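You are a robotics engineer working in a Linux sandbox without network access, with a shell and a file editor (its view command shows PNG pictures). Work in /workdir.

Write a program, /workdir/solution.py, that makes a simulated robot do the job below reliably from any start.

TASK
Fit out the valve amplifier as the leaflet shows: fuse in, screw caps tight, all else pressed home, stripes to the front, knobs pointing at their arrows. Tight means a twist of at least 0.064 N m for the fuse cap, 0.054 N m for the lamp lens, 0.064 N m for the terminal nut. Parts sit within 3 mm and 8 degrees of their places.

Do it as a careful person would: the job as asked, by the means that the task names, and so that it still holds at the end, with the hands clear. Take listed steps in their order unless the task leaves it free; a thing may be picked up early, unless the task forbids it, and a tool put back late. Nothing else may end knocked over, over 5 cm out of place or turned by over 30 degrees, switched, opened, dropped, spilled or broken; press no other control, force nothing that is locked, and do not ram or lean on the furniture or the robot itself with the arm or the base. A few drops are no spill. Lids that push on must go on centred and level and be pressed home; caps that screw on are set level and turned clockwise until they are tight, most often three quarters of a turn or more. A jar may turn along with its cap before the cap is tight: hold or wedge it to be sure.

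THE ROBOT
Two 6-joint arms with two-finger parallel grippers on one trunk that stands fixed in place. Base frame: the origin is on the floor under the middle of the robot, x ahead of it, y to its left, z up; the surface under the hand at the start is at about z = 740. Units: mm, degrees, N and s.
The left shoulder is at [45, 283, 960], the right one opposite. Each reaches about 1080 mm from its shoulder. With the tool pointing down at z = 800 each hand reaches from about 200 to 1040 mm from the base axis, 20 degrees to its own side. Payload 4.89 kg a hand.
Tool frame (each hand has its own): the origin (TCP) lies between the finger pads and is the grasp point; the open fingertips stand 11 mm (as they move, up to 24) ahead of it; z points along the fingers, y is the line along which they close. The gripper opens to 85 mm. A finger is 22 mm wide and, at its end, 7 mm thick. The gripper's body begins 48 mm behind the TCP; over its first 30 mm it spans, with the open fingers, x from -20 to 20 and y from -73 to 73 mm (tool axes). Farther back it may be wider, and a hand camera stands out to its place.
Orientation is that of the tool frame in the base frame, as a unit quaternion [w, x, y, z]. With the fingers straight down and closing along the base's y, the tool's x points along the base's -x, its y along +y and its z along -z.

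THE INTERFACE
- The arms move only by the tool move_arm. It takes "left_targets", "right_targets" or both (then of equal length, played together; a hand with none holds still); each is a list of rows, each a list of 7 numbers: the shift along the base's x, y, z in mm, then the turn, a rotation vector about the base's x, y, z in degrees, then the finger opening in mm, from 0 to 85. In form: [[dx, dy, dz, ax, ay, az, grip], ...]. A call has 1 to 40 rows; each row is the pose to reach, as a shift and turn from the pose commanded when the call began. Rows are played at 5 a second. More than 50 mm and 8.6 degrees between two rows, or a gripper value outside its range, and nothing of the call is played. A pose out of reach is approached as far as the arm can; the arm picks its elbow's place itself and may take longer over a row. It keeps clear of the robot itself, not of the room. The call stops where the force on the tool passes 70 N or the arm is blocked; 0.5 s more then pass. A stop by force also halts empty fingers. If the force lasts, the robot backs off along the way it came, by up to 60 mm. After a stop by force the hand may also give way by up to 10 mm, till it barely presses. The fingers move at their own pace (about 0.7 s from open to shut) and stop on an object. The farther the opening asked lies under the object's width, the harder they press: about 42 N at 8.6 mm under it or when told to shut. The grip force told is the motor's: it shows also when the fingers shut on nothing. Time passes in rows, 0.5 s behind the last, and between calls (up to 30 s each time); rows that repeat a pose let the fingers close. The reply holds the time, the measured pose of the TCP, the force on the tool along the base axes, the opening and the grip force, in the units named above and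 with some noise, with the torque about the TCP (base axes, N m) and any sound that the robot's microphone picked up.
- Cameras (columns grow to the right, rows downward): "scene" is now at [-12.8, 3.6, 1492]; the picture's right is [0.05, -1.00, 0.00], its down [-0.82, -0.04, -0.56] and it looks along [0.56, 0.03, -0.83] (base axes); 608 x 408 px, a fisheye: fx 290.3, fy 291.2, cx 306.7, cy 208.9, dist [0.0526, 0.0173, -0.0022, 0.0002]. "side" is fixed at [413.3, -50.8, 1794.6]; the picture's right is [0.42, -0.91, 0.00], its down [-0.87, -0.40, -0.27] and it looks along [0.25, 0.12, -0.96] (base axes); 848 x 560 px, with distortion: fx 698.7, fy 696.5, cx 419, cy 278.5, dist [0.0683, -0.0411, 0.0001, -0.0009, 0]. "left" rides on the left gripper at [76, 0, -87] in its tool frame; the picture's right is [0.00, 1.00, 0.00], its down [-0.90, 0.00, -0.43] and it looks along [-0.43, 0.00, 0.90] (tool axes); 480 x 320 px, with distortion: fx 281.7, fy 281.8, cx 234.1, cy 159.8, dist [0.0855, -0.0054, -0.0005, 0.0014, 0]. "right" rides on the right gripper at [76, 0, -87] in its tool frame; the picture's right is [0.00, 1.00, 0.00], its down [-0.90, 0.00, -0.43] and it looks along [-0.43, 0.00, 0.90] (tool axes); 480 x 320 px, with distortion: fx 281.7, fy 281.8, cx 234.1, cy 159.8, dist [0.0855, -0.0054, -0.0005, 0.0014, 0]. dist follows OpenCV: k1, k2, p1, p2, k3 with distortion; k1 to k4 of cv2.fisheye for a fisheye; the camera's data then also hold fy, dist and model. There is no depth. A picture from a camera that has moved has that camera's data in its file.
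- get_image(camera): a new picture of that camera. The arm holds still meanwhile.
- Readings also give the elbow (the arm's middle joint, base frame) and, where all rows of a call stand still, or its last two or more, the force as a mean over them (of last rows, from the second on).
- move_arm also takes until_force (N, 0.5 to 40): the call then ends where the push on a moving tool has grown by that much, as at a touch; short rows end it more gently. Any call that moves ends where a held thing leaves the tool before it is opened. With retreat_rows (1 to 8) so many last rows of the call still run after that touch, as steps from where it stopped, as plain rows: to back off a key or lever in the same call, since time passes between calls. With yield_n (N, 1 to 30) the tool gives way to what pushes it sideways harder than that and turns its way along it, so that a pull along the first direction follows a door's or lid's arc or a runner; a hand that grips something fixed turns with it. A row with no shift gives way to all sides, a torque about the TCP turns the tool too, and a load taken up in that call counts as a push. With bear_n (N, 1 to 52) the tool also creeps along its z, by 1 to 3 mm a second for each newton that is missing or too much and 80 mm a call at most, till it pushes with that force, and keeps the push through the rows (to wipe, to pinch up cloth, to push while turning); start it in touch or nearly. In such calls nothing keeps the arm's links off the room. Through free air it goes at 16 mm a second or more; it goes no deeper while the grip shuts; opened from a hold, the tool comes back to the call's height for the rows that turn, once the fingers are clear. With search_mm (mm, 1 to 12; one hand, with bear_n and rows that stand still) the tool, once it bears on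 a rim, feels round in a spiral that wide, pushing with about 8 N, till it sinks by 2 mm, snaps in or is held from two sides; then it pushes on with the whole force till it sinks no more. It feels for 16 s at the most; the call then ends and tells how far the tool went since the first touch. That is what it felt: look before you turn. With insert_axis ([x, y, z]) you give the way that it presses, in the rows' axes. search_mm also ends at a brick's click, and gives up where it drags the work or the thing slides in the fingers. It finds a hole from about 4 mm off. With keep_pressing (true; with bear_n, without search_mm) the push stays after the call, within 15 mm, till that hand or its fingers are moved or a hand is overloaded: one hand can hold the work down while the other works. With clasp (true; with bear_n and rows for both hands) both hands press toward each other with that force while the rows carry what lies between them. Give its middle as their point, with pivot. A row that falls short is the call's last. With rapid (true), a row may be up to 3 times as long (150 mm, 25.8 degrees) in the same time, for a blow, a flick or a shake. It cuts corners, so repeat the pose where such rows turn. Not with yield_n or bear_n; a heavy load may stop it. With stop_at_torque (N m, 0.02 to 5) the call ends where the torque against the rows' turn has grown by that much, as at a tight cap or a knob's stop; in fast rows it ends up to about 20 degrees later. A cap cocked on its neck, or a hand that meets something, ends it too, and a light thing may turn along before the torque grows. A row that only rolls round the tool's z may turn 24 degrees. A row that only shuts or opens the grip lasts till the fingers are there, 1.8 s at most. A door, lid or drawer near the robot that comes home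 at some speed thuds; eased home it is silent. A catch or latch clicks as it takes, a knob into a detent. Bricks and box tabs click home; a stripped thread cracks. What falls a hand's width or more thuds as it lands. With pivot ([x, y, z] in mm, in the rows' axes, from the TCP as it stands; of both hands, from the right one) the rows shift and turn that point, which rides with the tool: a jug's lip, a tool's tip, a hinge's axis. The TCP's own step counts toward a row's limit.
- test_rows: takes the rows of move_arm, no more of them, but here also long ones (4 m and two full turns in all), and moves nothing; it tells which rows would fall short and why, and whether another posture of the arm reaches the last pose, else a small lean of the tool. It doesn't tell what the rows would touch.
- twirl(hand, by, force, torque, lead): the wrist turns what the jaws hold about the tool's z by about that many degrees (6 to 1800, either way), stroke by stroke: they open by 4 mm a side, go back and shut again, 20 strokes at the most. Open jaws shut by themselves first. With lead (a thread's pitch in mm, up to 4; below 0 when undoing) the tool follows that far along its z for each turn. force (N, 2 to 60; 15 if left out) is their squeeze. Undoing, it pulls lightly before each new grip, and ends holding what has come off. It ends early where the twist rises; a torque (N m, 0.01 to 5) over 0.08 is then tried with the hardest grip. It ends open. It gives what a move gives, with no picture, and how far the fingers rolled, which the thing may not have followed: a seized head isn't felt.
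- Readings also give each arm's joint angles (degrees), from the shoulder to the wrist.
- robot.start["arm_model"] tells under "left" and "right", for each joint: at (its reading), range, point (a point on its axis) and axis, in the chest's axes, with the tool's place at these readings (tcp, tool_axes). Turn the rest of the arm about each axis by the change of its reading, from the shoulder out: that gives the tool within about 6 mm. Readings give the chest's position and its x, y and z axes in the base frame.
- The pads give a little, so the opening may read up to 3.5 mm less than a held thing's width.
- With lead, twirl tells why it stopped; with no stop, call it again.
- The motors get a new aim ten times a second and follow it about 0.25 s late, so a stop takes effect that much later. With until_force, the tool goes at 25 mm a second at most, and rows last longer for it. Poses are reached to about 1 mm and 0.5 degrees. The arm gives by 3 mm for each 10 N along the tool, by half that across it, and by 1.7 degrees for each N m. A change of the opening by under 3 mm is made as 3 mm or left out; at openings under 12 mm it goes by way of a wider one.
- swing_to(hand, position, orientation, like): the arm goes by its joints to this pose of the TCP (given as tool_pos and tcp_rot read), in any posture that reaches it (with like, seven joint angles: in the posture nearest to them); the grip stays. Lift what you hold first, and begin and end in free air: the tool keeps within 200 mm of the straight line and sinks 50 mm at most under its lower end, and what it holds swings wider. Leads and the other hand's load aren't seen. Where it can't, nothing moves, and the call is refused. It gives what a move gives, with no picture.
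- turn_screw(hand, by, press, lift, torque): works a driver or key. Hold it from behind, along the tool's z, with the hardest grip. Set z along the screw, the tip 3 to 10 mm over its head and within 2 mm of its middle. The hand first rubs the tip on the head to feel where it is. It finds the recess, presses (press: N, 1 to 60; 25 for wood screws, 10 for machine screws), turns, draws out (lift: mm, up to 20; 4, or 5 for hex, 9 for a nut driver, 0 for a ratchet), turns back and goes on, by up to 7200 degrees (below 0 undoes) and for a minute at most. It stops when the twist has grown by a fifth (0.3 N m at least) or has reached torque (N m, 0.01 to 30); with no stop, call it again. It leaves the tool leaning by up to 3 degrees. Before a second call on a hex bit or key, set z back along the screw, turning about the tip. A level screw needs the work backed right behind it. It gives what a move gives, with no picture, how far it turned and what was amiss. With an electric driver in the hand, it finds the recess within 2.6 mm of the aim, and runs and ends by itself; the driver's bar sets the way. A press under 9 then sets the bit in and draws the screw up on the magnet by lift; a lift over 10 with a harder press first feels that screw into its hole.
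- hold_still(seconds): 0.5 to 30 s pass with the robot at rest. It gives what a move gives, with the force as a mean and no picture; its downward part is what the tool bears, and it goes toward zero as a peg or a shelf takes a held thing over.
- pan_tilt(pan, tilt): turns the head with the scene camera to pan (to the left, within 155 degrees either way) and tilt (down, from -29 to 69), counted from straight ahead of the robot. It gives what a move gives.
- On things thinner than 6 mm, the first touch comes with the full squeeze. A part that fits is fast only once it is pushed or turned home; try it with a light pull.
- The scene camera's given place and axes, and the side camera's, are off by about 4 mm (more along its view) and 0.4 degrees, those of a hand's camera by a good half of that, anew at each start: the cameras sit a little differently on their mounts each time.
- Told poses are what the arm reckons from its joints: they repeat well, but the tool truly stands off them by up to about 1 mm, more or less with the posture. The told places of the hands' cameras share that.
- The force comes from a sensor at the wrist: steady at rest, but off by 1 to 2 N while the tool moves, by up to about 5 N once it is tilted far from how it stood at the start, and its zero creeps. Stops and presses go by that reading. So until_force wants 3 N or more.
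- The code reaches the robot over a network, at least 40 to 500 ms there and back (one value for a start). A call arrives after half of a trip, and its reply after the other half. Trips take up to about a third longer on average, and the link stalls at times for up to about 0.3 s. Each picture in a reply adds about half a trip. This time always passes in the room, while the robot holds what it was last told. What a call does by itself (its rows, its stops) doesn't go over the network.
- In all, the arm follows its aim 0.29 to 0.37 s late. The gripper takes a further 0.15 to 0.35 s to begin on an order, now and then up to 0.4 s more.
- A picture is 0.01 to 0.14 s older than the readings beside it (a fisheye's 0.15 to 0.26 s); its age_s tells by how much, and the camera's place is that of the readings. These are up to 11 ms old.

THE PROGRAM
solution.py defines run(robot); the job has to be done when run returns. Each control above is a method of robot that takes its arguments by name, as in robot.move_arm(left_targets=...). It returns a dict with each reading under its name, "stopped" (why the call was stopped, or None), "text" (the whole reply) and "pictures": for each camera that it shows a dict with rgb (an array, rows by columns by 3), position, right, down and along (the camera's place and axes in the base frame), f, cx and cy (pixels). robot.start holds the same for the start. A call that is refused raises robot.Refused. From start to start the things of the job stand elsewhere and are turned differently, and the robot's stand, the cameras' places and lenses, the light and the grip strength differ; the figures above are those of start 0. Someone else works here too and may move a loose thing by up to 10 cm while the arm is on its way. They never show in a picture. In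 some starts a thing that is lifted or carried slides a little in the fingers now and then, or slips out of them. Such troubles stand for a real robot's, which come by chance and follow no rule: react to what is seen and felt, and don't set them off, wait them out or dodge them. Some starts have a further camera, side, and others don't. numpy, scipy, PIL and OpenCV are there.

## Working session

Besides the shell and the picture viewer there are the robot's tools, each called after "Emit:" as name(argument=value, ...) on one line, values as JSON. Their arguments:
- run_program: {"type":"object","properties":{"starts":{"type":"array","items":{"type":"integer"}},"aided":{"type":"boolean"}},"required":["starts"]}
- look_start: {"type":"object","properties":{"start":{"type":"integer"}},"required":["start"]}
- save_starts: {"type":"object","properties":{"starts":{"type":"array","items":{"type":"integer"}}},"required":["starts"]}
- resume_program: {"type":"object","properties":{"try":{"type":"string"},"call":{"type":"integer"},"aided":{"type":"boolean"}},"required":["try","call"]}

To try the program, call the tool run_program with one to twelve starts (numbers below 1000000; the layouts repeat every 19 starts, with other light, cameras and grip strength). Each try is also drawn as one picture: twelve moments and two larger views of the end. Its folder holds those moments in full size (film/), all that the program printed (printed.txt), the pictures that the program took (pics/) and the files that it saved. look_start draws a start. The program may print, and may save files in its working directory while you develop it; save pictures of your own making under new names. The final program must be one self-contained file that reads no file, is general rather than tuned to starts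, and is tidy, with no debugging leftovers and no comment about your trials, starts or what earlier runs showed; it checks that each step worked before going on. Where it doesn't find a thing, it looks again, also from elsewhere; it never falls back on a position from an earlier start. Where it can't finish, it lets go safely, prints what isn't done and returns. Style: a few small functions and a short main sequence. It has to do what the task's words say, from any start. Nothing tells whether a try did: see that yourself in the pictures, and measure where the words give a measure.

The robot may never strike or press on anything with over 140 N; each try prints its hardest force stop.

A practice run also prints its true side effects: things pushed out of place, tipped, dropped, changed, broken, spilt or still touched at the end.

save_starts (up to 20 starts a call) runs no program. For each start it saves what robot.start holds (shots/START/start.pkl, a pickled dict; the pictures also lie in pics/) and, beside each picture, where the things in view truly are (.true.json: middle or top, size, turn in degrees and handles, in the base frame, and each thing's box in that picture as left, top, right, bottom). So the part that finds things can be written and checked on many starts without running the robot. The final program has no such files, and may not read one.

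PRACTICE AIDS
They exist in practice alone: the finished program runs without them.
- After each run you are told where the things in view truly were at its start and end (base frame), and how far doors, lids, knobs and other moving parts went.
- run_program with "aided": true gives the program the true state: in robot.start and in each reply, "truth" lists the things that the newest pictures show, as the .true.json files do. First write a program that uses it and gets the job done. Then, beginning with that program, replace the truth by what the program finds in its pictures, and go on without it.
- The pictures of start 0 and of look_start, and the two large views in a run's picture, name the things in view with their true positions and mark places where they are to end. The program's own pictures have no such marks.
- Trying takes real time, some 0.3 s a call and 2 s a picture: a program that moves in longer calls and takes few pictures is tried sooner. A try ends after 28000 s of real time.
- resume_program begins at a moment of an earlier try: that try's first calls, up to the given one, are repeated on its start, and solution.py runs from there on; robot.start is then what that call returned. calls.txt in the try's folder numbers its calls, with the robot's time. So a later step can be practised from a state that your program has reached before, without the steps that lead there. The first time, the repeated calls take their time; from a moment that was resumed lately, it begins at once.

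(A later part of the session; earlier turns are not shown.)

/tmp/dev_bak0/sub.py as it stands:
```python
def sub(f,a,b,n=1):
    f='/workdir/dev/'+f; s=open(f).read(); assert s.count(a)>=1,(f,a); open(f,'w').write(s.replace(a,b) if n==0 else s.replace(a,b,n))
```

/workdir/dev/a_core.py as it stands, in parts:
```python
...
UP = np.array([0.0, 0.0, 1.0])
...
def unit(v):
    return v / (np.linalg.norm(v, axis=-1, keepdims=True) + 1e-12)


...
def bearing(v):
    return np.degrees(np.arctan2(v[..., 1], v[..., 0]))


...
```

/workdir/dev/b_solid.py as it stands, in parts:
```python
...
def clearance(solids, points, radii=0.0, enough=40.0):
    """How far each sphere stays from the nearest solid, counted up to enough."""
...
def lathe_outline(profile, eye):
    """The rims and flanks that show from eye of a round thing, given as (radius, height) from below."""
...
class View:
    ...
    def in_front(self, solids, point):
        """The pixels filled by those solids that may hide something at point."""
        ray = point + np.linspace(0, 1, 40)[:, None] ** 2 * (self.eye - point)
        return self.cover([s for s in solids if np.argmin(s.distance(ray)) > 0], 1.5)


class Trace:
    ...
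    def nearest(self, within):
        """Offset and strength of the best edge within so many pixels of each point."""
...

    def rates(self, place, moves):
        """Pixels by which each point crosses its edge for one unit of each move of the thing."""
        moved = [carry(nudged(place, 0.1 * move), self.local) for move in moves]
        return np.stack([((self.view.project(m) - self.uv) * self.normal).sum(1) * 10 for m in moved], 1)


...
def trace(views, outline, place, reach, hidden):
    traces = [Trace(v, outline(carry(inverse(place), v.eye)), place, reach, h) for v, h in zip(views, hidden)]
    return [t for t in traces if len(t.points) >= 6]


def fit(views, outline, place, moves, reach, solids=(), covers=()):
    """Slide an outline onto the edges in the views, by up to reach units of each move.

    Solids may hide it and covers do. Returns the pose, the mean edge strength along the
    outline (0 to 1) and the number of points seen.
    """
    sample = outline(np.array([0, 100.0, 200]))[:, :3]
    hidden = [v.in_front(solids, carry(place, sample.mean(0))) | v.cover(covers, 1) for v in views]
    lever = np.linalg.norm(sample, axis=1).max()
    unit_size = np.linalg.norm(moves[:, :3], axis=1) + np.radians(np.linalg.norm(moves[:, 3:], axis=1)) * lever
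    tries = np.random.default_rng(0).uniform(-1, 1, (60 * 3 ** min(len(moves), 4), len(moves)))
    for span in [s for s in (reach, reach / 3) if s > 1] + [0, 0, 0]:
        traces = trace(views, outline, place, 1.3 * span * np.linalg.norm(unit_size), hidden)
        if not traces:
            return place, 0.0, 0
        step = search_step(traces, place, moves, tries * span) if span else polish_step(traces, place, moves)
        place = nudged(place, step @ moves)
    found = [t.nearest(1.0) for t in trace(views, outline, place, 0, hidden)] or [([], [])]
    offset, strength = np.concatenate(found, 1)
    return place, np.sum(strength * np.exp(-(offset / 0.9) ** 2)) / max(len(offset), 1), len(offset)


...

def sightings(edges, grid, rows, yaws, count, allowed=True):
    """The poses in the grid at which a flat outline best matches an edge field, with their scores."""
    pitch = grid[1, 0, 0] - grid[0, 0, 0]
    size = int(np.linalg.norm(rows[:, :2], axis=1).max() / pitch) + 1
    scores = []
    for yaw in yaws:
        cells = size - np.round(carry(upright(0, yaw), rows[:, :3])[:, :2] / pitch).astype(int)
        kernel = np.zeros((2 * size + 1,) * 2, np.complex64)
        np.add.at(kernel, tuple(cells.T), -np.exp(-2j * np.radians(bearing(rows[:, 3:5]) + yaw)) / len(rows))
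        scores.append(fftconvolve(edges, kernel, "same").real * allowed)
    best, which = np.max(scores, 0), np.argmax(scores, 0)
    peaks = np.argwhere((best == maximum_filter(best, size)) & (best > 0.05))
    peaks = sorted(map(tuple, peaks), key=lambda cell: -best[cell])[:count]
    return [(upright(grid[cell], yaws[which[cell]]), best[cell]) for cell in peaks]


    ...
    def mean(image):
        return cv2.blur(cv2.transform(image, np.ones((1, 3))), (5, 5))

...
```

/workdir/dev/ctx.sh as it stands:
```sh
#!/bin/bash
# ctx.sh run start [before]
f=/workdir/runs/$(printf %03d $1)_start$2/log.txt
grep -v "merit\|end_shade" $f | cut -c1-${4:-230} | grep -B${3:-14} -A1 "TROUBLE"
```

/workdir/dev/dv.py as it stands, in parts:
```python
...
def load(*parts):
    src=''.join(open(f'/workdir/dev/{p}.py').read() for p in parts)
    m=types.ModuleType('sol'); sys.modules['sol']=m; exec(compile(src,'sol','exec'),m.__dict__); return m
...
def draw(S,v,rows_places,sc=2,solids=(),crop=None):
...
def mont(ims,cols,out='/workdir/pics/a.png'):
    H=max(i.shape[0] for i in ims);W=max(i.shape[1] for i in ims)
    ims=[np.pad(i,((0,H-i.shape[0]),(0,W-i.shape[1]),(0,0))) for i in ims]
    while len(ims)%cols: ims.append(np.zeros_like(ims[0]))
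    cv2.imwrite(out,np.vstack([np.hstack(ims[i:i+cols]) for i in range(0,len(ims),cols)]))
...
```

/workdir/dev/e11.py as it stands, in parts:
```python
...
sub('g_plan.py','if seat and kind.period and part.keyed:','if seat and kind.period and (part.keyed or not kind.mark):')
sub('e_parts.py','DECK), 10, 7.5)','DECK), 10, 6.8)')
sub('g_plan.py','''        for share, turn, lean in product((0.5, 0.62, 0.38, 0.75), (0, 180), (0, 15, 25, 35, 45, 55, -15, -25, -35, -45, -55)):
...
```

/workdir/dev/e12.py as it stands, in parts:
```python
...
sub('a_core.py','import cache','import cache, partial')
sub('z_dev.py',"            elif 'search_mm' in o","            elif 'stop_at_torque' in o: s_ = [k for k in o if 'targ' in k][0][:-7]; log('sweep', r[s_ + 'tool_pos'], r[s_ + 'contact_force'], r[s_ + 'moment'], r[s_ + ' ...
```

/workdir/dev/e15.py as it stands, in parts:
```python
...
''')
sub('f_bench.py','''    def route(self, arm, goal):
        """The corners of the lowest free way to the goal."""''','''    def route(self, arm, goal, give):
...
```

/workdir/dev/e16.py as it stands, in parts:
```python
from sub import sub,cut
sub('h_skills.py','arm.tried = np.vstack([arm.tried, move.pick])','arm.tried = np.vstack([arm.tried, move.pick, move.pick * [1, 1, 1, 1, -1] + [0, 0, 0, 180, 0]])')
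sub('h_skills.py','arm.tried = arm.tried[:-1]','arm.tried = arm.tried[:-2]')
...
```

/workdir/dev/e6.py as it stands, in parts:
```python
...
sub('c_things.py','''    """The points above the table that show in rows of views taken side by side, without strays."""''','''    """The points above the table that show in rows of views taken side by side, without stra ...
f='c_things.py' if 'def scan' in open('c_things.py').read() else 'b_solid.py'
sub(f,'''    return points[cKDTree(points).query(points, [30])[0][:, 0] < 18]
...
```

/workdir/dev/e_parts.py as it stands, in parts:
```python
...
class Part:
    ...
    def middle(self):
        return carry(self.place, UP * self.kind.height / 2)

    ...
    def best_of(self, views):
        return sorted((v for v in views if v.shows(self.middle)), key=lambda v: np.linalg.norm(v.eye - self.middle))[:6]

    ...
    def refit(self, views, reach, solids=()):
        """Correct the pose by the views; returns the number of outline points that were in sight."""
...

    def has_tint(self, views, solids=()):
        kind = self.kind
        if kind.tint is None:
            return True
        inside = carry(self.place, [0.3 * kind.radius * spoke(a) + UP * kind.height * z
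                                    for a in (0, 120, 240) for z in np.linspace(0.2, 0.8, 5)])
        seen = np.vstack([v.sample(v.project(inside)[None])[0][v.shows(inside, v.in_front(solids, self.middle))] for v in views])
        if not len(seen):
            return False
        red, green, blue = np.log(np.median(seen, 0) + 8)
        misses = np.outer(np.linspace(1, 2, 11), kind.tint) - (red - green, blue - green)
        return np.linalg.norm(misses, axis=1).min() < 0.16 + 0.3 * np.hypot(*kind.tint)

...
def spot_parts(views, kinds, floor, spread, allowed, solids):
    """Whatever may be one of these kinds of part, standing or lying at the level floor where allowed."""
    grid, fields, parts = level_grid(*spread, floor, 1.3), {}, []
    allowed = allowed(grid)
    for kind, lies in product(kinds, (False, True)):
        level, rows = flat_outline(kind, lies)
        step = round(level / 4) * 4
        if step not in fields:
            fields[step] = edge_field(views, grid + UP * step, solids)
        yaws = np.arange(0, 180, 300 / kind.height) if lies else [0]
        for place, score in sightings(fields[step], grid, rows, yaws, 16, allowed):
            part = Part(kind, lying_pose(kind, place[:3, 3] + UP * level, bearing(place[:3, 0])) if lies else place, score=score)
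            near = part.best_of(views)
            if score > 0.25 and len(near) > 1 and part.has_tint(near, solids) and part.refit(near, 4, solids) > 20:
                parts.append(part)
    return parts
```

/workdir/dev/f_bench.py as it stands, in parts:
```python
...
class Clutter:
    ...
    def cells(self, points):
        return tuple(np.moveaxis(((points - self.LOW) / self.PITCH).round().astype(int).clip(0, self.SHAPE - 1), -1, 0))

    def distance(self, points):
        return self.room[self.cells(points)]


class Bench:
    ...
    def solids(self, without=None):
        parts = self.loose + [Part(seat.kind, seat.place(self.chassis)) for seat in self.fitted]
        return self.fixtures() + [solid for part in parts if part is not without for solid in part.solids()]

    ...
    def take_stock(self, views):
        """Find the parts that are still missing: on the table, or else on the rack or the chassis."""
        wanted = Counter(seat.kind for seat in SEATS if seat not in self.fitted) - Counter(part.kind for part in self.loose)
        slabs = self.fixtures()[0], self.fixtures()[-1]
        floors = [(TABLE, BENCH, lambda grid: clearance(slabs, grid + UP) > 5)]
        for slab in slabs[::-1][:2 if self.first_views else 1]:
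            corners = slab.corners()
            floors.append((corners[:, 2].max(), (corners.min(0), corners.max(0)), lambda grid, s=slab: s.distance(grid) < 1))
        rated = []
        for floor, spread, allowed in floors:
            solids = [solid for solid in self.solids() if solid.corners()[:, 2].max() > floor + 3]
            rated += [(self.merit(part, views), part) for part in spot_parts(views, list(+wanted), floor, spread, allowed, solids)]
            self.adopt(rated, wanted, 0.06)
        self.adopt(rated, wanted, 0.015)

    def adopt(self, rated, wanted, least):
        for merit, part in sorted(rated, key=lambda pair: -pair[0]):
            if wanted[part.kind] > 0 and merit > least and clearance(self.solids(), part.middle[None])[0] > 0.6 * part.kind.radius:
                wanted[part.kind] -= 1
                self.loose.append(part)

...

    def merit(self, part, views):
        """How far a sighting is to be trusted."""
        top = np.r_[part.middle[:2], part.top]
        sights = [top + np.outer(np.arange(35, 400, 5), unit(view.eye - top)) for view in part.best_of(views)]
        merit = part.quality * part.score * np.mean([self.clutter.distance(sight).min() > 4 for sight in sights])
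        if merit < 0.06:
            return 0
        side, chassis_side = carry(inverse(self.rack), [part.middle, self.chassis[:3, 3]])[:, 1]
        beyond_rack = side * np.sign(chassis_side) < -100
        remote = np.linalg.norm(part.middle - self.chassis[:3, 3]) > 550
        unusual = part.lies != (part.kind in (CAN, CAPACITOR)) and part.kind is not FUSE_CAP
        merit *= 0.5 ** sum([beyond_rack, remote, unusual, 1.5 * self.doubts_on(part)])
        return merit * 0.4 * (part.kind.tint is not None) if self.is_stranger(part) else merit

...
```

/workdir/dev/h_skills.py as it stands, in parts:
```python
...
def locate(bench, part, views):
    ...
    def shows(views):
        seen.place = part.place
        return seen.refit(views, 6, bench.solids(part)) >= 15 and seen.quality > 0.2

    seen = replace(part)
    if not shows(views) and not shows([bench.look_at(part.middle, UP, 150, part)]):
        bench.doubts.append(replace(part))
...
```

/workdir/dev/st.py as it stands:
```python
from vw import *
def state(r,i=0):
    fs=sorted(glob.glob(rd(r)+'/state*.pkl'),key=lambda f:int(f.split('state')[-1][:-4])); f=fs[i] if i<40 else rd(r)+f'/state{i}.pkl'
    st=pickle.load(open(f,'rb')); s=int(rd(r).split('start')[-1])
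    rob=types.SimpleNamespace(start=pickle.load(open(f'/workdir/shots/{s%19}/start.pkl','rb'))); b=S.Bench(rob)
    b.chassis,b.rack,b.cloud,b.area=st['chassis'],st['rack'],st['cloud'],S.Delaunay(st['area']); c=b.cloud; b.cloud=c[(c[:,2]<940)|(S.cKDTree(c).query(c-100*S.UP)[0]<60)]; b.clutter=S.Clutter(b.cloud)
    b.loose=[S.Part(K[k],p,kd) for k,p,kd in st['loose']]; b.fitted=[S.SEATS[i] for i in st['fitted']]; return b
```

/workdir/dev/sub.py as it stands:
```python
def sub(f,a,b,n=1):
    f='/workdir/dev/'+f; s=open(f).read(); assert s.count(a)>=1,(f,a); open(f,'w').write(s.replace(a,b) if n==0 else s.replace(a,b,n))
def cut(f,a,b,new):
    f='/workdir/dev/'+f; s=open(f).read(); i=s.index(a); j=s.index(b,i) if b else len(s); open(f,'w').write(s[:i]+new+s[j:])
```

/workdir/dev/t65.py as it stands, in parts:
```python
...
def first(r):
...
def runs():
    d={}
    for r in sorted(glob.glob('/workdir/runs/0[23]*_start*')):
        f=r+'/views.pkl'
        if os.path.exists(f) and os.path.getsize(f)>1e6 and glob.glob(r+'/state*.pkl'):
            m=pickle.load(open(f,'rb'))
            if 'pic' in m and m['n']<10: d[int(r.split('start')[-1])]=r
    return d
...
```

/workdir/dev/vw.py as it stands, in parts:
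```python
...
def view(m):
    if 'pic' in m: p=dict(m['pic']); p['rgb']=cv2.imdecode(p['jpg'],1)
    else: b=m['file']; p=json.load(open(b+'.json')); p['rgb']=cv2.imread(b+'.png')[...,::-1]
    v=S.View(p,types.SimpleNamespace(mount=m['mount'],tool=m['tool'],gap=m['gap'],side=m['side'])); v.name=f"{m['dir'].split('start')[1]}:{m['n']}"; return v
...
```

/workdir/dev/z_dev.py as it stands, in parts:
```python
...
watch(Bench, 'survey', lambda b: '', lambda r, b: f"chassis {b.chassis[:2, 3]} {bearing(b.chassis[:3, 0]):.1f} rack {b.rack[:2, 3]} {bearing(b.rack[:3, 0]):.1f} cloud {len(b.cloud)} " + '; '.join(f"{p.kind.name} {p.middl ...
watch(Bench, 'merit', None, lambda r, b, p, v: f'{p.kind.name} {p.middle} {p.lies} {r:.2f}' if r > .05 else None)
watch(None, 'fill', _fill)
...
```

```bash
cd /workdir/dev; cat > e17.py <<'E'
from sub import sub,cut
sub('b_solid.py','''    found = [t.nearest(1.0) for t in trace(views, outline, place, 0, hidden)] or [([], [])]
    offset, strength = np.concatenate(found, 1)
    return place, np.sum(strength * np.exp(-(offset / 0.9) ** 2)) / max(len(offset), 1), len(offset)
''','''    support = np.concatenate([t.support() for t in trace(views, outline, place, 0, hidden)] + [[]])
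    return place, support.sum() / max(len(support), 1), len(support)
''')
sub('b_solid.py','''    def rates(self, place, moves):''','''    def support(self):
        """How much of an edge there is right at each point, from 0 to 1."""
        offset, strength = self.nearest(1.0)
        return strength * np.exp(-(offset / 0.9) ** 2)

    def rates(self, place, moves):''')
sub('b_solid.py','''def sightings(edges, grid, rows, yaws, count, allowed=True):
''','''def busyness(edges, inner, outer):
    """The mean edge strength in a ring round each cell of an edge field; the radii are in cells."""
    away = np.hypot(*np.ogrid[-outer:outer + 1, -outer:outer + 1])
    ring = (away >= inner) & (away <= outer)
    return fftconvolve(np.abs(edges), (ring / ring.sum()).astype(np.float32), "same")


def sightings(edges, grid, rows, yaws, count, handicap=0):
''')
sub('b_solid.py','''.real * allowed)''','''.real - handicap)''')
sub('e_parts.py','''    def has_tint(self''','''    def weakest_side(self, views, solids=()):
        """How well the outline shows on that one of the part's four sides where it shows worst."""
        kind, sums, counts = self.kind, np.zeros(4), np.zeros(4)
        hidden = [view.in_front(solids, self.middle) for view in views]
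        for t in trace(views, partial(lathe_outline, kind.profile), self.place, 0, hidden):
            out = (t.local / (kind.radius, kind.radius, kind.height / 2) - UP) @ self.place[:3, :3].T
            sides = np.round((bearing(out) - self.lies * bearing(self.place[:3, 2])) / 90).astype(int) % 4
            sums, counts = sums + np.bincount(sides, t.support(), 4), counts + np.bincount(sides, minlength=4)
        return (sums / counts.clip(4)).min()

    def has_tint(self''')
sub('e_parts.py','''        for place, score in sightings(fields[step], grid, rows, yaws, 16, allowed):
''','''        size = int(np.linalg.norm(rows[:, :2], axis=1).max() / 1.3)
        handicap = 0.5 * busyness(fields[step], size + 7, size + 15) + ~allowed
        for place, score in sightings(fields[step], grid, rows, yaws, 20, handicap):
''')
sub('e_parts.py','''score > 0.25 and len(near)''','''score > 0.12 and len(near)''')
sub('f_bench.py','''        top = np.r_[part.middle[:2], part.top]
        sights = [top + np.outer(np.arange(35, 400, 5), unit(view.eye - top)) for view in part.best_of(views)]
        merit = part.quality * part.score * np.mean([self.clutter.distance(sight).min() > 4 for sight in sights])
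        if merit < 0.06:
''','''        top, views = np.r_[part.middle[:2], part.top], part.best_of(views)
        sights = [top + np.outer(np.arange(35, 400, 5), unit(view.eye - top)) for view in views]
        merit = part.score * (part.quality + part.weakest_side(views, solids)) / 2
        merit *= np.mean([self.clutter.distance(sight).min() > 4 for sight in sights])
        if merit < 0.035:
''')
sub('f_bench.py','def merit(self, part, views):','def merit(self, part, views, solids):')
sub('f_bench.py','''            rated += [(self.merit(part, views), part) for part in spot_parts(views, list(+wanted), floor, spread, allowed, solids)]
            self.adopt(rated, wanted, 0.06)
        self.adopt(rated, wanted, 0.015)''','''            parts = spot_parts(views, list(+wanted), floor, spread, allowed, solids)
            rated += [(self.merit(part, views, solids), part) for part in parts]
            self.adopt(rated, wanted, 0.05)
        self.adopt(rated, wanted, 0.01)''')
sub('z_dev.py','lambda r, b, p, v: f\'{p.kind.name} {p.middle} {p.lies} {r:.2f}\' if r > .05','lambda r, b, p, v, s: f\'{p.kind.name} {p.middle} {p.lies} {r:.3f}\' if r > .035')
E
cp -r /workdir/dev/[a-i]_*.py /tmp/ 2>/dev/null; mkdir -p bak37; cp [a-i]_*.py z_dev.py bak37/; python e17.py
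cat > t69.py <<'E'
from t65 import *
A=pickle.load(open('dsall.pkl','rb'))
for s,r in list(runs().items())[int(sys.argv[1])::2]:
    vs,b,th=first(r); d=A[s]
    if len(d['found'])<17: continue
    T=[c for c in d['C'] if c['true']]
    b.loose=[p for p in b.loose if p.place[2,3]>743 and not p.lies]
    R=[]; f=b.merit
    def merit(p,*a):
        m=f(p,*a); R.append((m,p)); return m
    b.merit=merit; t0=time.process_time(); b.take_stock(vs); t0=time.process_time()-t0
    got=[p for p in b.loose if p.score]
    ok=lambda p:any(c['kind']==p.kind.name and c['lies']==p.lies and np.linalg.norm(c['middle']-p.middle)<9 for c in T)
    wrong=[(p.kind.name,p.middle.round()) for p in got if not ok(p)]
    out=[]
    for k in {p.kind for p in got}:
        t=min(m for m,p in R if any(p is g for g in got) and p.kind is k)
        F=[(m,p) for m,p in R if p.kind is k and not any(p is g for g in got) and S.clearance(b.solids(),p.middle[None])[0]>.6*k.radius]
        w,p=max(F,key=lambda x:x[0]) if F else (0,None)
        out.append((t/max(w,.02),k.name,t,p and p.middle[:2].round()))
    o=min(out,key=lambda x:x[0]); print(s,len(got),wrong,'%.2f %s %.3f'%o[:3],o[3],'min %.3f'%min(x[2] for x in out),'cpu %.0f'%t0,flush=True)
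E
export OMP_NUM_THREADS=1 OPENBLAS_NUM_THREADS=1; python t69.py 0 > ds/o0 2>&1 & python t69.py 1 > ds/o1 2>&1; wait; cat ds/o0 ds/o1 | awk '$2!=11||$3!="[]"'; cat ds/o0 ds/o1 | sort -k4 -n | head -14; cat ds/o0 ds/o1 | wc -l
```

```text
40 11 [('screening can', array([ 524., -288.,  755.]))] 3.51 lamp lens 0.359 [538. 621.] min 0.110 cpu 9
53 11 [('fuse cap', array([ 508., -313.,  749.]))] 5.41 capacitor 0.108 None min 0.108 cpu 8
42 11 [('screening can', array([434., -86., 755.]))] 2.28 screening can 0.052 [467. 589.] min 0.052 cpu 9
58 11 [('screening can', array([ 480., -144.,  755.])), ('screening can', array([ 432., -350.,  755.]))] 3.22 screening can 0.144 [ 799. -145.] min 0.092 cpu 8
67 11 [('screening can', array([ 490., -243.,  755.]))] 2.35 screening can 0.145 [ 782. -578.] min 0.134 cpu 8
71 11 [('screening can', array([ 517., -129.,  755.]))] 3.61 screening can 0.105 [876. -86.] min 0.105 cpu 9
77 11 [('screening can', array([ 479., -144.,  755.]))] 3.55 fuse cap 0.093 [796. 635.] min 0.093 cpu 7
80 11 [('screening can', array([432., -85., 755.]))] 1.54 screening can 0.055 [ 794. -100.] min 0.055 cpu 8
124 11 [('screening can', array([ 490., -242.,  755.]))] 2.35 fuse cap 0.093 [362. 268.] min 0.093 cpu 7
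132 10 [] 3.85 screening can 0.155 [965. -54.] min 0.155 cpu 7
151 10 [('capacitor', array([565., 218., 753.]))] 3.46 screening can 0.165 [937.  93.] min 0.119 cpu 8
153 11 [('screening can', array([ 480., -144.,  755.])), ('screening can', array([ 428., -346.,  755.]))] 1.69 fuse cap 0.086 [361. 372.] min 0.081 cpu 7
39 11 [('screening can', array([ 478., -138.,  755.])), ('screening can', array([ 428., -349.,  755.]))] 1.79 fuse cap 0.091 [362. 372.] min 0.091 cpu 8
56 10 [] 3.75 screening can 0.160 [938.  92.] min 0.092 cpu 8
47 11 [('screening can', array([ 514., -326.,  755.]))] 2.38 screening can 0.063 [ 781. -623.] min 0.063 cpu 8
59 11 [('screening can', array([ 524., -288.,  755.]))] 3.07 screening can 0.131 [ 839. -281.] min 0.117 cpu 9
75 10 [] 3.17 screening can 0.164 [937.  90.] min 0.164 cpu 9
78 11 [('screening can', array([ 524., -287.,  755.]))] 2.97 screening can 0.146 [ 838. -286.] min 0.129 cpu 9
94 10 [] 4.01 screening can 0.162 [938.  91.] min 0.162 cpu 7
113 10 [] 3.08 screening can 0.133 [940.  95.] min 0.133 cpu 7
84 11 [('capacitor', array([554., 165., 753.])), ('screening can', array([859.,   9., 755.]))] 1.20 screening can 0.054 [ 779. -241.] min 0.054 cpu 7
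138 11 [('screening can', array([ 618., -261.,  755.]))] 2.06 screening can 0.061 [517. 586.] min 0.061 cpu 8
142 11 [('screening can', array([ 516., -324.,  755.]))] 2.46 screening can 0.077 [ 780. -603.] min 0.077 cpu 7
163 11 [('screening can', array([ 539., -187.,  755.]))] 1.86 screening can 0.085 [ 833. -568.] min 0.085 cpu 7
124 11 [('screening can', array([ 490., -242.,  755.]))] 2.35 fuse cap 0.093 [362. 268.] min 0.093 cpu 7
138 11 [('screening can', array([ 618., -261.,  755.]))] 2.06 screening can 0.061 [517. 586.] min 0.061 cpu 8
142 11 [('screening can', array([ 516., -324.,  755.]))] 2.46 screening can 0.077 [ 780. -603.] min 0.077 cpu 7
151 10 [('capacitor', array([565., 218., 753.]))] 3.46 screening can 0.165 [937.  93.] min 0.119 cpu 8
153 11 [('screening can', array([ 480., -144.,  755.])), ('screening can', array([ 428., -346.,  755.]))] 1.69 fuse cap 0.086 [361. 372.] min 0.081 cpu 7
163 11 [('screening can', array([ 539., -187.,  755.]))] 1.86 screening can 0.085 [ 833. -568.] min 0.085 cpu 7
39 11 [('screening can', array([ 478., -138.,  755.])), ('screening can', array([ 428., -349.,  755.]))] 1.79 fuse cap 0.091 [362. 372.] min 0.091 cpu 8
40 11 [('screening can', array([ 524., -288.,  755.]))] 3.51 lamp lens 0.359 [538. 621.] min 0.110 cpu 9
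42 11 [('screening can', array([434., -86., 755.]))] 2.28 screening can 0.052 [467. 589.] min 0.052 cpu 9
47 11 [('screening can', array([ 514., -326.,  755.]))] 2.38 screening can 0.063 [ 781. -623.] min 0.063 cpu 8
53 11 [('fuse cap', array([ 508., -313.,  749.]))] 5.41 capacitor 0.108 None min 0.108 cpu 8
58 11 [('screening can', array([ 480., -144.,  755.])), ('screening can', array([ 432., -350.,  755.]))] 3.22 screening can 0.144 [ 799. -145.] min 0.092 cpu 8
59 11 [('screening can', array([ 524., -288.,  755.]))] 3.07 screening can 0.131 [ 839. -281.] min 0.117 cpu 9
67 11 [('screening can', array([ 490., -243.,  755.]))] 2.35 screening can 0.145 [ 782. -578.] min 0.134 cpu 8
88
```

```bash
cd /workdir/dev; cat > t70.py <<'E'
from t65 import *
NAMES={'knob':'pointer knob','capacitor':'filter capacitor'}
RR=runs(); ims=[]
for s in map(int,sys.argv[1:]):
    vs,b,th=first(RR[s]); old=[p for p in b.loose if p.place[2,3]<743 or p.lies]
    b.loose=[p for p in b.loose if p.place[2,3]>743 and not p.lies]
    R=[]; f=b.merit
    def merit(p,v,so):
        m=f(p,v,so); R.append((m,p,p.weakest_side(p.best_of(v),so))); return m
    b.merit=merit; b.take_stock(vs); print('==',s)
    for o in old:
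        c=[(m,p,w) for m,p,w in R if p.kind is o.kind and np.linalg.norm(p.middle-o.middle)<20]
        ts=[np.array(t['centre'])-o.middle for t in th if t['name']==NAMES.get(o.kind.name,o.kind.name)]
        if not c or max(x[0] for x in c)<.09:
            print(o.kind.name,o.middle.round(),'err',min(ts,key=np.linalg.norm).round() if ts else '',['%.3f s%.2f q%.2f w%.2f '%(m,p.score,p.quality,w)+str((p.middle-o.middle).round()) for m,p,w in c])
            ims+=[draw(S,v,[(lambda e:S.lathe_outline(o.kind.profile,e),o.place)]*(i==1),3,crop=(o.middle,300)) for i,v in enumerate(o.best_of(vs)[:2])]
mont(ims,4)
E
python t70.py 56 151 42 84 47 138 80
```

```text
== 56
== 151
== 42
screening can [444. -88. 755.] err [-1. -0.  0.] ['0.052 s0.29 q0.24 w0.12 [-10.   1.   0.]']
== 84
screening can [ 797. -249.  755.] err [-9.  3.  0.] ['0.046 s0.25 q0.25 w0.11 [-18.   8.   0.]']
== 47
screening can [ 524. -317.  755.] err [-0. -3.  0.] ['0.063 s0.33 q0.24 w0.13 [-11.  -9.   0.]']
== 138
screening can [ 630. -264.  755.] err [-1. -1.  0.] ['0.061 s0.33 q0.25 w0.12 [-12.   3.   0.]']
== 80
screening can [444. -87. 755.] err [-1. -1.  0.] ['0.055 s0.30 q0.27 w0.11 [-12.   2.   0.]']
```

View /workdir/pics/a.png

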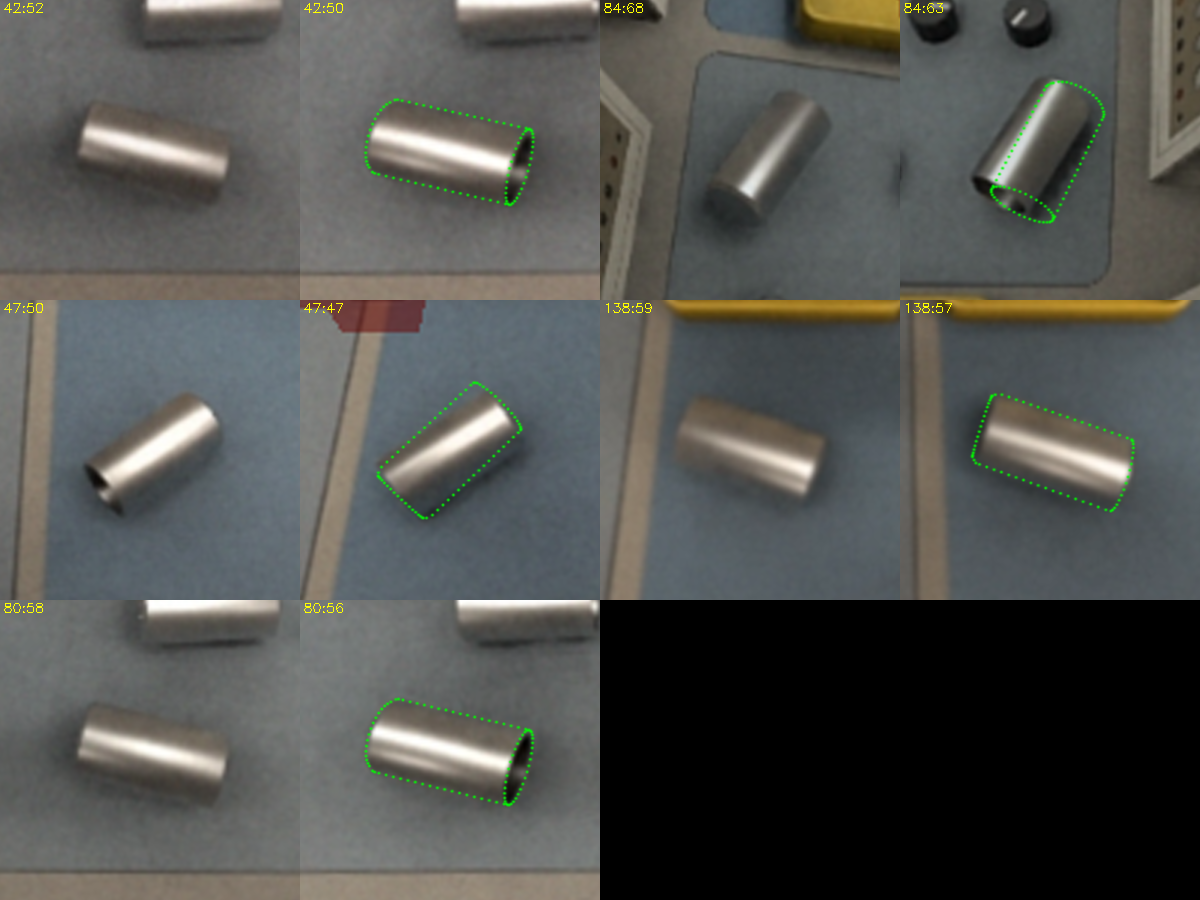

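```bash
cd /workdir/dev; cat > e18.py <<'E'
from sub import sub,cut
sub('b_solid.py','count, handicap=0):','count, allowed=True, handicap=0):')
sub('b_solid.py','''.real - handicap)''','''.real * allowed)''')
sub('b_solid.py','''    peaks = sorted(map(tuple, peaks), key''','''    best -= handicap
    peaks = sorted(map(tuple, peaks), key''')
sub('e_parts.py',''' + ~allowed
''','''
''')
sub('e_parts.py','20, handicap)','20, allowed, handicap)')
sub('e_parts.py','part.refit(near, 4, solids)','part.refit(near, 8 if lies else 4, solids)')
sub('t69.py',"    ok=lambda p:any(","""    NAMES={'knob':'pointer knob','capacitor':'filter capacitor'}
    E=[min([np.linalg.norm((np.array(t['centre'])-p.middle)[:2])+99*((t['tilt']>45)!=p.lies) for t in th if t['name']==NAMES.get(p.kind.name,p.kind.name)] or [0]) for p in got]
    ok=lambda p:'nut' not in p.kind.name and E[[p is g for g in got].index(True)]<(9 if p.kind.pins else 4) or any(""")
sub('t69.py',"(p.kind.name,p.middle.round()) for p","(p.kind.name,p.middle.round(),round(E[[p is g for g in got].index(True)])) for p")
sub('t69.py',"c['middle']-p.middle)<9","c['middle']-p.middle)<4")
E
python e18.py
export OMP_NUM_THREADS=1 OPENBLAS_NUM_THREADS=1; python t69.py 0 > ds/o0 2>&1 & python t69.py 1 > ds/o1 2>&1; wait; cat ds/o0 ds/o1 | awk '$3!="[]"'; echo; cat ds/o0 ds/o1 | awk '$3=="[]"'| sort -k4 -n | head -14; cat ds/o0 ds/o1 | awk '{print $2}' | sort | uniq -c;  cat ds/o0 ds/o1 | awk '{print $(NF-2)}' | sort -n | head -8 | tr '\n' ' '
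```

```text
71 11 [('screening can', array([ 518., -130.,  755.]), 6)] 3.38 screening can 0.098 [876. -86.] min 0.098 cpu 8
77 11 [('screening can', array([ 478., -140.,  755.]), 4)] 3.91 fuse cap 0.091 [ 659. -594.] min 0.091 cpu 8
124 11 [('screening can', array([ 490., -242.,  755.]), 9)] 2.36 fuse cap 0.094 [362. 268.] min 0.094 cpu 8
153 11 [('screening can', array([ 428., -346.,  755.]), 6)] 1.70 fuse cap 0.086 [361. 372.] min 0.081 cpu 7
numpy/_core/fromnumeric.py:3860: RuntimeWarning: Mean of empty slice.
  return _methods._mean(a, axis=axis, dtype=dtype,
numpy/_core/_methods.py:144: RuntimeWarning: invalid value encountered in scalar divide
  ret = ret.dtype.type(ret / rcount)
148 11 [('fuse cap', array([ 508., -314.,  749.]), 5)] 3.29 screening can 0.130 [786. -10.] min 0.130 cpu 7

73 11 [] 1.40 screening can 0.077 [ 479. -173.] min 0.077 cpu 8
130 11 [] 1.65 screening can 0.099 [ 478. -175.] min 0.099 cpu 10
149 11 [] 1.70 screening can 0.099 [ 478. -187.] min 0.099 cpu 8
39 11 [] 1.73 fuse cap 0.092 [362. 372.] min 0.092 cpu 8
134 11 [] 1.93 fuse cap 0.090 [362. 372.] min 0.090 cpu 8
38 11 [] 1.93 screening can 0.108 [479. 207.] min 0.108 cpu 9
114 11 [] 2.02 screening can 0.126 [ 479. -182.] min 0.126 cpu 9
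84 11 [] 2.03 screening can 0.111 [859.   9.] min 0.111 cpu 8
55 11 [] 2.05 screening can 0.111 [ 478. -392.] min 0.111 cpu 8
154 11 [] 2.17 screening can 0.092 [515. 391.] min 0.092 cpu 8
136 11 [] 2.18 fuse cap 0.098 [362. 418.] min 0.098 cpu 8
158 11 [] 2.26 fuse cap 0.139 [ 715. -639.] min 0.126 cpu 8
41 11 [] 2.29 fuse cap 0.128 [362. 417.] min 0.119 cpu 8
152 11 [] 2.31 screening can 0.138 [ 478. -219.] min 0.138 cpu 7
      6 10
     82 11
      1 =
      2 RuntimeWarning:
      1 _methods._mean(a,
_methods._mean(a, in of ret.dtype.type(ret 0.077 0.081 0.090 0.091 
```

```bash
cd /workdir/dev; cat > e19.py <<'E'
from sub import sub,cut
sub('f_bench.py','''        merit *= np.mean([self.clutter.distance(sight).min() > 4 for sight in sights])
''','''        merit *= sum(self.clutter.distance(sight).min() > 4 for sight in sights) / max(len(sights), 1)
''')
sub('h_skills.py','''bench.solids(part)) >= 15 and seen.quality > 0.2

    seen = replace(part)
''','''bench.solids(part)) >= 15 and seen.quality > least

    seen, least = replace(part), 0.2 if part.lies or part.kind.height > 30 else 0.28
''')
E
python e19.py; ./ctx.sh 37 144 22 210; ./ctx.sh 37 151 26 210
```

```text
 427   1479    sink -> -0.0 F25 [645.9 -54.2 832.9  44.9   0. ] [0.5, 0.4, 2.0]
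 428   1480   find_mark 
 431   1486    refit -> knob [645.5 -54.2 801.4] S-2 q0.79 | err [-0.5 -0.2  0.4] dyaw -0 tilt 0 n58
 431   1486    mark_in -> 1.44 -0.2
 431   1486   is_home -> True knob [645.5 -54.2 801.4] S-2 q0.72 | err [-0.5 -0.2  0.4] dyaw -0 tilt 0
 431   1486  fill =========== 7 knob real 941 cpu 36
 431   1486   find_mark 
 435   1493    refit -> knob [ 707.7 -278.4  748. ] S0 q0.59 | err [-0.3  0.6  0. ] dyaw -17 tilt 0 n58
 435   1493    mark_in -> 1.41 14.7
 437   1496    refit -> knob [ 707.7 -278.3  748. ] S15 q0.61 | err [-0.3  0.7  0. ] dyaw -2 tilt 0 n62
 437   1496    mark_in -> 1.43 1.8
 437   1496   take_hold right [ 707.7 -278.3  768.   301.5    0. ] w22 o36 c9.8 to [644.3 -96.4 793. ]
 440   1503    refit -> knob [ 707.9 -278.8  748. ] S16 q0.62 | err [-0.1  0.2  0. ] dyaw -1 tilt 0 n61
 440   1503    mark_in -> 1.23 -3.0
 443   1509   install 
 447   1515    refit_chassis -> [ 0.4 -0.6 -0.1] -0.2 q0.89 n98 err [ 0.1 -0.1] HELD knob [644.6 -95.5 832. ] S-2 q0.72 | err [ 0.6 -0.5 -0. ] dyaw -1 tilt 1 gap 22.4
 449   1521    sink -> 9.6 F5 [644.2 -96.5 830.7 -76.9  -0.2] [0.8, -0.1, -0.9]
 452   1526    is_caught -> True 3.1 [-1.7 -1.3  0.3] [ 1.1  0.3 -0.4]
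 453   1529    sink -> 10.0 F18 [644.8 -96.6 831.1 -77.   -0.2] [0.7, 0.3, 0.5]
 456   1536    sink -> 10.2 F5 [644.8 -96.5 831.3 -77.    0.3] [0.2, 0.4, 0.2]
 459   1541    is_caught -> True 3.1 [-1.9 -0.4  0.1] [1.  0.6 0. ]
 460   1543    sink -> 9.2 F18 [644.3 -96.6 830.3 -77.    0.1] [0.9, 0.6, -0.9]
 461   1545  TROUBLE the knob does not go in ['run', 'fill_all', 'fill', 'advance', 'install', 'lower_into']
 461   1545  last reply: t: 1544.8 left_tool_pos: [280.0, 640.0, 1079.5] left_tcp_rot: [0.001, -0.174, 0.985, 0.001] left_contact_force: [0.2, 0.4, -0.2] left_moment: [-0.05, 0.03, 0.02] left_finger_gap: 0.0 le
 469   1445  fill =========== 8 capacitor real 963 cpu 35
 469   1445   find_mark 
 474   1453    refit -> capacitor [783.6 283.9 781.5] S0 q0.60 | err [-1.4 -0.1  0.5] dyaw -180 tilt 0 n89
 474   1453    mark_in -> 0.68 -179.8
 474   1453   take_hold left [783.6 283.9 808.7 -44.8   0. ] w27 o41 c8.6 to [688.4 103.9 789.3]
 482   1472    refit -> capacitor [784.6 284.1 781.5] S-180 q0.54 | err [-0.4  0.1  0.5] dyaw 0 tilt 0 n78
 482   1472    mark_in -> 0.38 -0.8
 485   1479   install 
 489   1486    mark_in -> 0.44 -2.7
 489   1486    refit_chassis -> [-0.1 -0.1 -0.3] -0.0 q0.91 n136 err [-0.1 -0. ] HELD capacitor [688.5 104.6 841.6] S-82 q0.63 | err [-0.5 -0.4  0.6] dyaw 1 tilt 0 gap 26.2
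 491   1492    sink -> 5.8 F9 [688.2 103.4 843.4  53.3   0.4] [-0.9, 0.0, 0.4]
 492   1496    heard snap
 492   1496    sink -> 0.8 F18 [688.3 103.4 838.4  53.3   0.4] [-1.8, 0.2, 1.6]
 495   1500   press 
 498   1508    sink -> 0.1 F25 [689.1 104.4 867.3  59.7  -0.1] [-1.3, -0.1, 1.7]
 499   1509   is_home -> True capacitor [688.4 103.8 810.5] S-82 q0.63 | err [ -0.6  -1.2 -30.5] dyaw 1 tilt 0
 499   1509  fill =========== 9 capacitor real 1000 cpu 37
 499   1509   find_bottom 
 508   1526    refit -> capacitor [550.8 216.8 753.4] L6 q0.60 | err [-10.2  -1.2  -0.6] yaw 99 tilt 90 n176
 508   1526    pattern -> -0.18
 508   1526    pattern -> 0.308
 508   1526   find_bottom -> capacitor [561.8 218.  753.4] L-174 q0.68 | err [ 0.8  0.  -0.6] yaw 99 tilt 90
 508   1526   take_hold left [542.8 215.9 767.    6.4  45. ] w27 o41 c11.6 to [714.5 284.  760. ]
 514   1543    refit -> capacitor [562.5 217.6 753.4] L-174 q0.72 | err [ 1.5 -0.4 -0.6] yaw 99 tilt 90 n70
 517   1550   set_down [709.5 296.5 800.6 111.4 -45. ]
 519   1554    STOP stopped in row 10 (left hand): the held thing left the tool; the commanded pose is now the measured one
 519   1554  TROUBLE the capacitor left the fingers ['run', 'fill_all', 'fill', 'advance', 'set_down', 'travel', 'glide', 'play', 'play', 'follow']
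 519   1554  last reply: t: 1554.5 left_tool_pos: [633.8, 258.9, 840.7] left_tcp_rot: [-0.028, -0.524, 0.851, -0.017] left_contact_force: [-1.2, -0.3, 0.4] left_moment: [0.04, -0.18, 0.0] left_finger_gap: 0.0 l
--
 609   1716    sink -> 10.8 F5 [718.  297.2 812.1  84.  -44.8] [-3.5, -0.4, 0.2]
 612   1721    is_caught -> False 0.6 [-3.2 -0.6 -1.2] [-3.8 -0.2 -1.3]
 616   1727    sink -> 10.7 F5 [715.7 299.1 812.   83.9 -44.9] [-3.5, -0.3, 1.1]
 619   1732    is_caught -> False 0.5 [-3.5 -0.7 -1.5] [-4.  -0.4 -0.7]
 622   1737    sink -> 10.8 F5 [716.1 295.1 812.1  83.9 -44.8] [-4.1, -1.6, 0.9]
 625   1742    is_caught -> False 0.7 [-3.4 -1.  -1.1] [-4.1 -0.9 -1.2]
 628   1747    sink -> 10.4 F5 [714.2 299.7 811.7  83.8 -45.2] [-3.2, -0.8, 0.4]
 631   1752    is_caught -> False -0.2 [-3.6 -1.  -1.6] [-3.4 -0.9 -1.1]
 634   1757    sink -> 10.5 F5 [718.1 298.7 811.8  83.4 -45.2] [-3.4, -0.9, -0.1]
 637   1761    is_caught -> False 0.1 [-3.8 -0.4 -1.8] [-4. -1. -1.]
 640   1766    sink -> 10.6 F5 [714.  296.6 811.9  83.9 -45. ] [-3.9, -0.4, -0.6]
 643   1771    is_caught -> False 0.5 [-3.6 -0.8 -0.7] [-4.  -0.2 -1.2]
 646   1776    sink -> 10.5 F5 [718.1 295.  811.8  84.  -44.8] [-3.2, -0.4, 0.9]
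 649   1780    is_caught -> False 0.9 [-3.3 -0.2 -1.2] [-4.3 -1.1 -1. ]
 652   1786    sink -> 10.4 F5 [716.9 302.4 811.7  83.5 -45. ] [-3.2, -0.7, 0.6]
 655   1790    is_caught -> False 0.8 [-3.3 -0.7 -1.2] [-4.1 -1.  -1.6]
 658   1795    sink -> 10.3 F5 [716.1 293.1 811.6  84.  -44.9] [-2.7, -0.1, 0.8]
 661   1800    is_caught -> False 0.4 [-3.6 -0.8 -1.7] [-4.  -1.  -1.2]
 664   1805    sink -> 10.4 F5 [715.  302.3 811.7  83.6 -44.9] [-3.9, -0.5, -0.3]
 667   1810    is_caught -> False 0.5 [-3.7 -0.8 -1.1] [-4.1 -0.3 -1. ]
 670   1815    sink -> 10.2 F5 [719.  301.5 811.5  83.5 -45.2] [-3.4, -0.7, 0.6]
 673   1819    is_caught -> False 0.2 [-3.3 -0.6 -0.6] [-3.6 -1.2 -1.4]
 676   1825    sink -> 10.1 F5 [714.2 294.6 811.4  84.1 -44.9] [-3.8, -1.1, 0.8]
 679   1829    is_caught -> False 0.8 [-3.  -0.4 -0.8] [-3.8 -0.8 -0.9]
 682   1834    sink -> 10.0 F5 [718.1 294.2 811.3  83.5 -44.9] [-3.6, 0.0, 0.9]
 685   1839    is_caught -> False 0.6 [-3.4 -1.3 -1.5] [-3.9 -0.7 -1.6]
 686   1840  TROUBLE the capacitor does not go in ['run', 'fill_all', 'fill', 'advance', 'set_down', 'lower_into']
 686   1840  last reply: t: 1840.4 left_tool_pos: [717.8, 294.2, 825.8] left_tcp_rot: [-0.285, -0.616, 0.689, -0.254] left_contact_force: [-3.0, -1.3, -1.6] left_moment: [0.07, -0.28, 0.34] left_finger_gap: 24.
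```

```bash
cd /workdir/dev; grep -v merit ../runs/037_start151/log.txt | awk '$1>=519 && $1<=612' | cut -c1-260 | grep -v "last reply"; echo ...;  grep -v merit ../runs/037_start151/log.txt | awk '$1>=686 && $1<=800' | cut -c1-260| grep -v "last reply" | head -40; grep -v merit ../runs/037_start144/log.txt | awk '$1>=461 && $1<=560' | cut -c1-200| grep -v "last reply" | head -30
```

```text
 519   1554    STOP stopped in row 10 (left hand): the held thing left the tool; the commanded pose is now the measured one
 519   1554  TROUBLE the capacitor left the fingers ['run', 'fill_all', 'fill', 'advance', 'set_down', 'travel', 'glide', 'play', 'play', 'follow']
 519   1554  let_go 
 520   1557  survey 
 574   1636  survey -> chassis [743.5  53.4] 8.0 rack [749.4 250.1] -0.0 cloud 43761 capacitor 564,280L 0.52*0.58; can 785,-130L 0.49*0.55; can 655,-172L 0.44*0.49
 574   1636  fill =========== 9 capacitor real 1082 cpu 48
 574   1636   find_bottom 
 581   1658    refit -> capacitor [563.  274.3 753.4] L84 q0.47 | err [ -2.  -10.7  -0.6] yaw -6 tilt 90 n178
 581   1658    pattern -> -0.16
 581   1658    pattern -> 0.048
 581   1658   find_bottom -> capacitor [564.2 285.3 753.4] L-96 q0.58 | err [-0.8  0.3 -0.6] yaw -6 tilt 90
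 581   1658   take_hold left [562.1 266.3 767.   83.8  45. ] w27 o41 c12.6 to [714.4 284.1 760. ]
 588   1679    refit -> capacitor [564.6 284.4 753.4] L-96 q0.69 | err [-0.4 -0.6 -0.6] yaw -6 tilt 90 n70
 591   1686   set_down [715.9 297.6 801.3  83.8 -45. ]
 597   1697    sink -> 10.4 F5 [716.3 298.2 811.7  83.5 -44.9] [-3.2, -1.3, 0.2]
 600   1702    is_caught -> False 0.8 [-3.  -1.1 -1.2] [-3.7 -0.5 -0.4]
 603   1707    sink -> 10.7 F5 [714.3 298.1 812.   83.9 -45.3] [-3.7, -1.3, -0.5]
 606   1711    is_caught -> False 0.5 [-3.4 -0.9 -1.1] [-3.9 -1.1 -0.7]
 609   1716    sink -> 10.8 F5 [718.  297.2 812.1  84.  -44.8] [-3.5, -0.4, 0.2]
 612   1721    is_caught -> False 0.6 [-3.2 -0.6 -1.2] [-3.8 -0.2 -1.3]
...
 686   1840  TROUBLE the capacitor does not go in ['run', 'fill_all', 'fill', 'advance', 'set_down', 'lower_into']
 686   1840  let_go 
 687   1842   set_down [562.5 264.7 767.   83.8  45. ]
 691   1849    sink -> 20.5 F4 [562.2 264.5 781.5  83.5  44.9] [2.5, 3.2, 2.1]
 693   1854  survey 
 745   1934  survey -> chassis [743.5  53.3] 8.0 rack [749.4 249.9] -0.0 cloud 43761 capacitor 563,279L 0.53*0.58; can 785,-130L 0.48*0.55; can 654,-172L 0.44*0.46
 745   1934  fill =========== 9 capacitor real 1249 cpu 60
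 745   1934   find_bottom 
 753   1956    refit -> capacitor [562.8 273.8 753.4] L84 q0.45 | err [ -1.2 -10.2   0.4] yaw -5 tilt 90 n178
 753   1956    pattern -> -0.17
 753   1956    pattern -> 0.072
 753   1956   find_bottom -> capacitor [563.9 284.7 753.4] L-96 q0.58 | err [-0.1  0.7  0.4] yaw -5 tilt 90
 753   1956   take_hold right [562.  265.7 767.   84.2  45. ] w27 o41 c13.3 to [714.4 283.9 760. ]
 757   1969    refit -> capacitor [564.1 284.9 753.4] L-96 q0.68 | err [0.1 0.9 0.4] yaw -5 tilt 90 n70
 760   1976   set_down [701.7 285.2 800.6 174.2 -45. ]
 765   1988    sink -> -0.4 F5 [701.8 284.6 800.2 174.1 -45.4] [-2.5, -3.8, 3.3]
 767   1991   find_mark 
 773   2006    refit -> capacitor [714.8 283.1 781.5] S-6 q0.52 | err [-1.2  0.1  0.5] dyaw -99 tilt 0 n89
 773   2006    mark_in -> 0.00 -135.5
 779   2022    refit -> capacitor [716.3 283.2 781.5] S-6 q0.63 | err [0.3 0.2 0.5] dyaw -99 tilt 0 n89
 779   2022    mark_in -> 0.00 -180.0
 782   2031    refit -> capacitor [715.7 284.1 781.5] S-6 q0.61 | err [-0.3  1.1  0.5] dyaw -99 tilt 0 n89
 782   2031    mark_in -> 0.79 99.2
 782   2031   take_hold left [715.7 284.1 808.7 228.4   0. ] w27 o41 c8.7 to [783.  117.4 790. ]
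 785   2037    refit -> capacitor [715.4 283.6 781.5] S93 q0.56 | err [-0.6  0.6  0.5] dyaw 0 tilt 0 n78
 785   2037    mark_in -> 0.47 0.3
 788   2045   install 
 793   2054    mark_in -> 0.46 -0.5
 793   2054    refit_chassis -> [ 0.5 -0.2 -1. ] -0.0 q0.88 n149 err [-0.   0.1] HELD capacitor [783.3 117.1 842.1] S-82 q0.58 | err [0.3 0.1 0.1] dyaw -0 tilt 0 gap 26.2
 795   2060    sink -> 5.9 F9 [783.3 116.2 843.8  52.9   0.1] [0.9, 0.5, 0.2]
 796   2064    heard snap
 796   2064    sink -> 0.8 F18 [783.4 116.5 838.7  52.9  -0. ] [-0.6, 0.1, 1.8]
 798   2067   press 
 461   1545  TROUBLE the knob does not go in ['run', 'fill_all', 'fill', 'advance', 'install', 'lower_into']
 461   1545  let_go 
 462   1547   set_down [ 707.7 -278.5  768.2  -58.5    0. ]
 465   1554    sink -> 6.0 F4 [ 707.9 -278.4  768.2  -58.4    0.1] [1.1, 0.4, 0.0]
 467   1557  survey 
 521   1651  survey -> chassis [707.7 -57.1] -92.1 rack [649.5 200.3] 0.1 cloud 53338 knob 708,-279 0.64*0.74; capacitor 500,24L 0.52*0.61; capacitor 463,159L 0.48*0.57; can 544,-190L 0.48*0.53; can 7
 521   1651  fill =========== 7 knob real 1050 cpu 44
 521   1651   find_mark 
 524   1662    refit -> knob [ 708.3 -278.3  748. ] S0 q0.57 | err [ 0.3 -0.3  0. ] dyaw -17 tilt 0 n58
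 524   1662    mark_in -> 1.40 14.8
 526   1665    refit -> knob [ 708.4 -278.2  748. ] S15 q0.63 | err [ 0.4 -0.2  0. ] dyaw -2 tilt 0 n62
 526   1665    mark_in -> 1.43 2.4
 526   1665   take_hold right [ 708.4 -278.2  768.    92.2    0. ] w22 o36 c9.8 to [644.2 -96.8 793. ]
 529   1672    refit -> knob [ 707.2 -277.9  748. ] S17 q0.50 | err [-0.8  0.1  0. ] dyaw 0 tilt 0 n61
 529   1672    mark_in -> 0.85 0.3
 533   1680   install 
 537   1686    refit_chassis -> [0.1 0.4 0.4] -0.1 q0.90 n123 err [-0.2  0.3] HELD knob [644.9 -97.1 832.2] S-2 q0.74 | err [-0.1 -0.1 -0.8] dyaw 1 tilt 0 gap 22.4
 539   1691    sink -> 8.6 F5 [643.9 -96.1 830.5  72.6  -0.2] [1.1, 0.1, -0.8]
 542   1696    is_caught -> False -0.1 [0.1 0.5 1.4] [ 0.3  0.7 -0.5]
 543   1704    search r [644.5, -96.5, 821.9] [0.7, 0.6, 1.4]  it sank and bears again, or is held from two sides [[0.5, -0.7, 0.1]]
 544   1707    heard snap
 544   1707    sink -> -1.5 F18 [644.2 -96.1 820.4  72.6   0.6] [0.3, 0.6, -0.9]
 546   1710   press 
 549   1718    sink -> -0.0 F25 [645.5 -96.8 832.9  75.2   0.1] [0.8, 0.3, 0.9]
 550   1719   find_mark 
 553   1725    refit -> knob [643.8 -96.1 801.4] S-2 q0.78 | err [-0.2 -0.1  0.4] dyaw 1 tilt 0 n58
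 553   1725    mark_in -> 1.44 -0.3
 553   1725   is_home -> True knob [643.8 -96.1 801.4] S-3 q0.74 | err [-0.2 -0.1  0.4] dyaw 0 tilt 0
 553   1725  fill =========== 8 capacitor real 1095 cpu 46
 553   1725   find_bottom 
```

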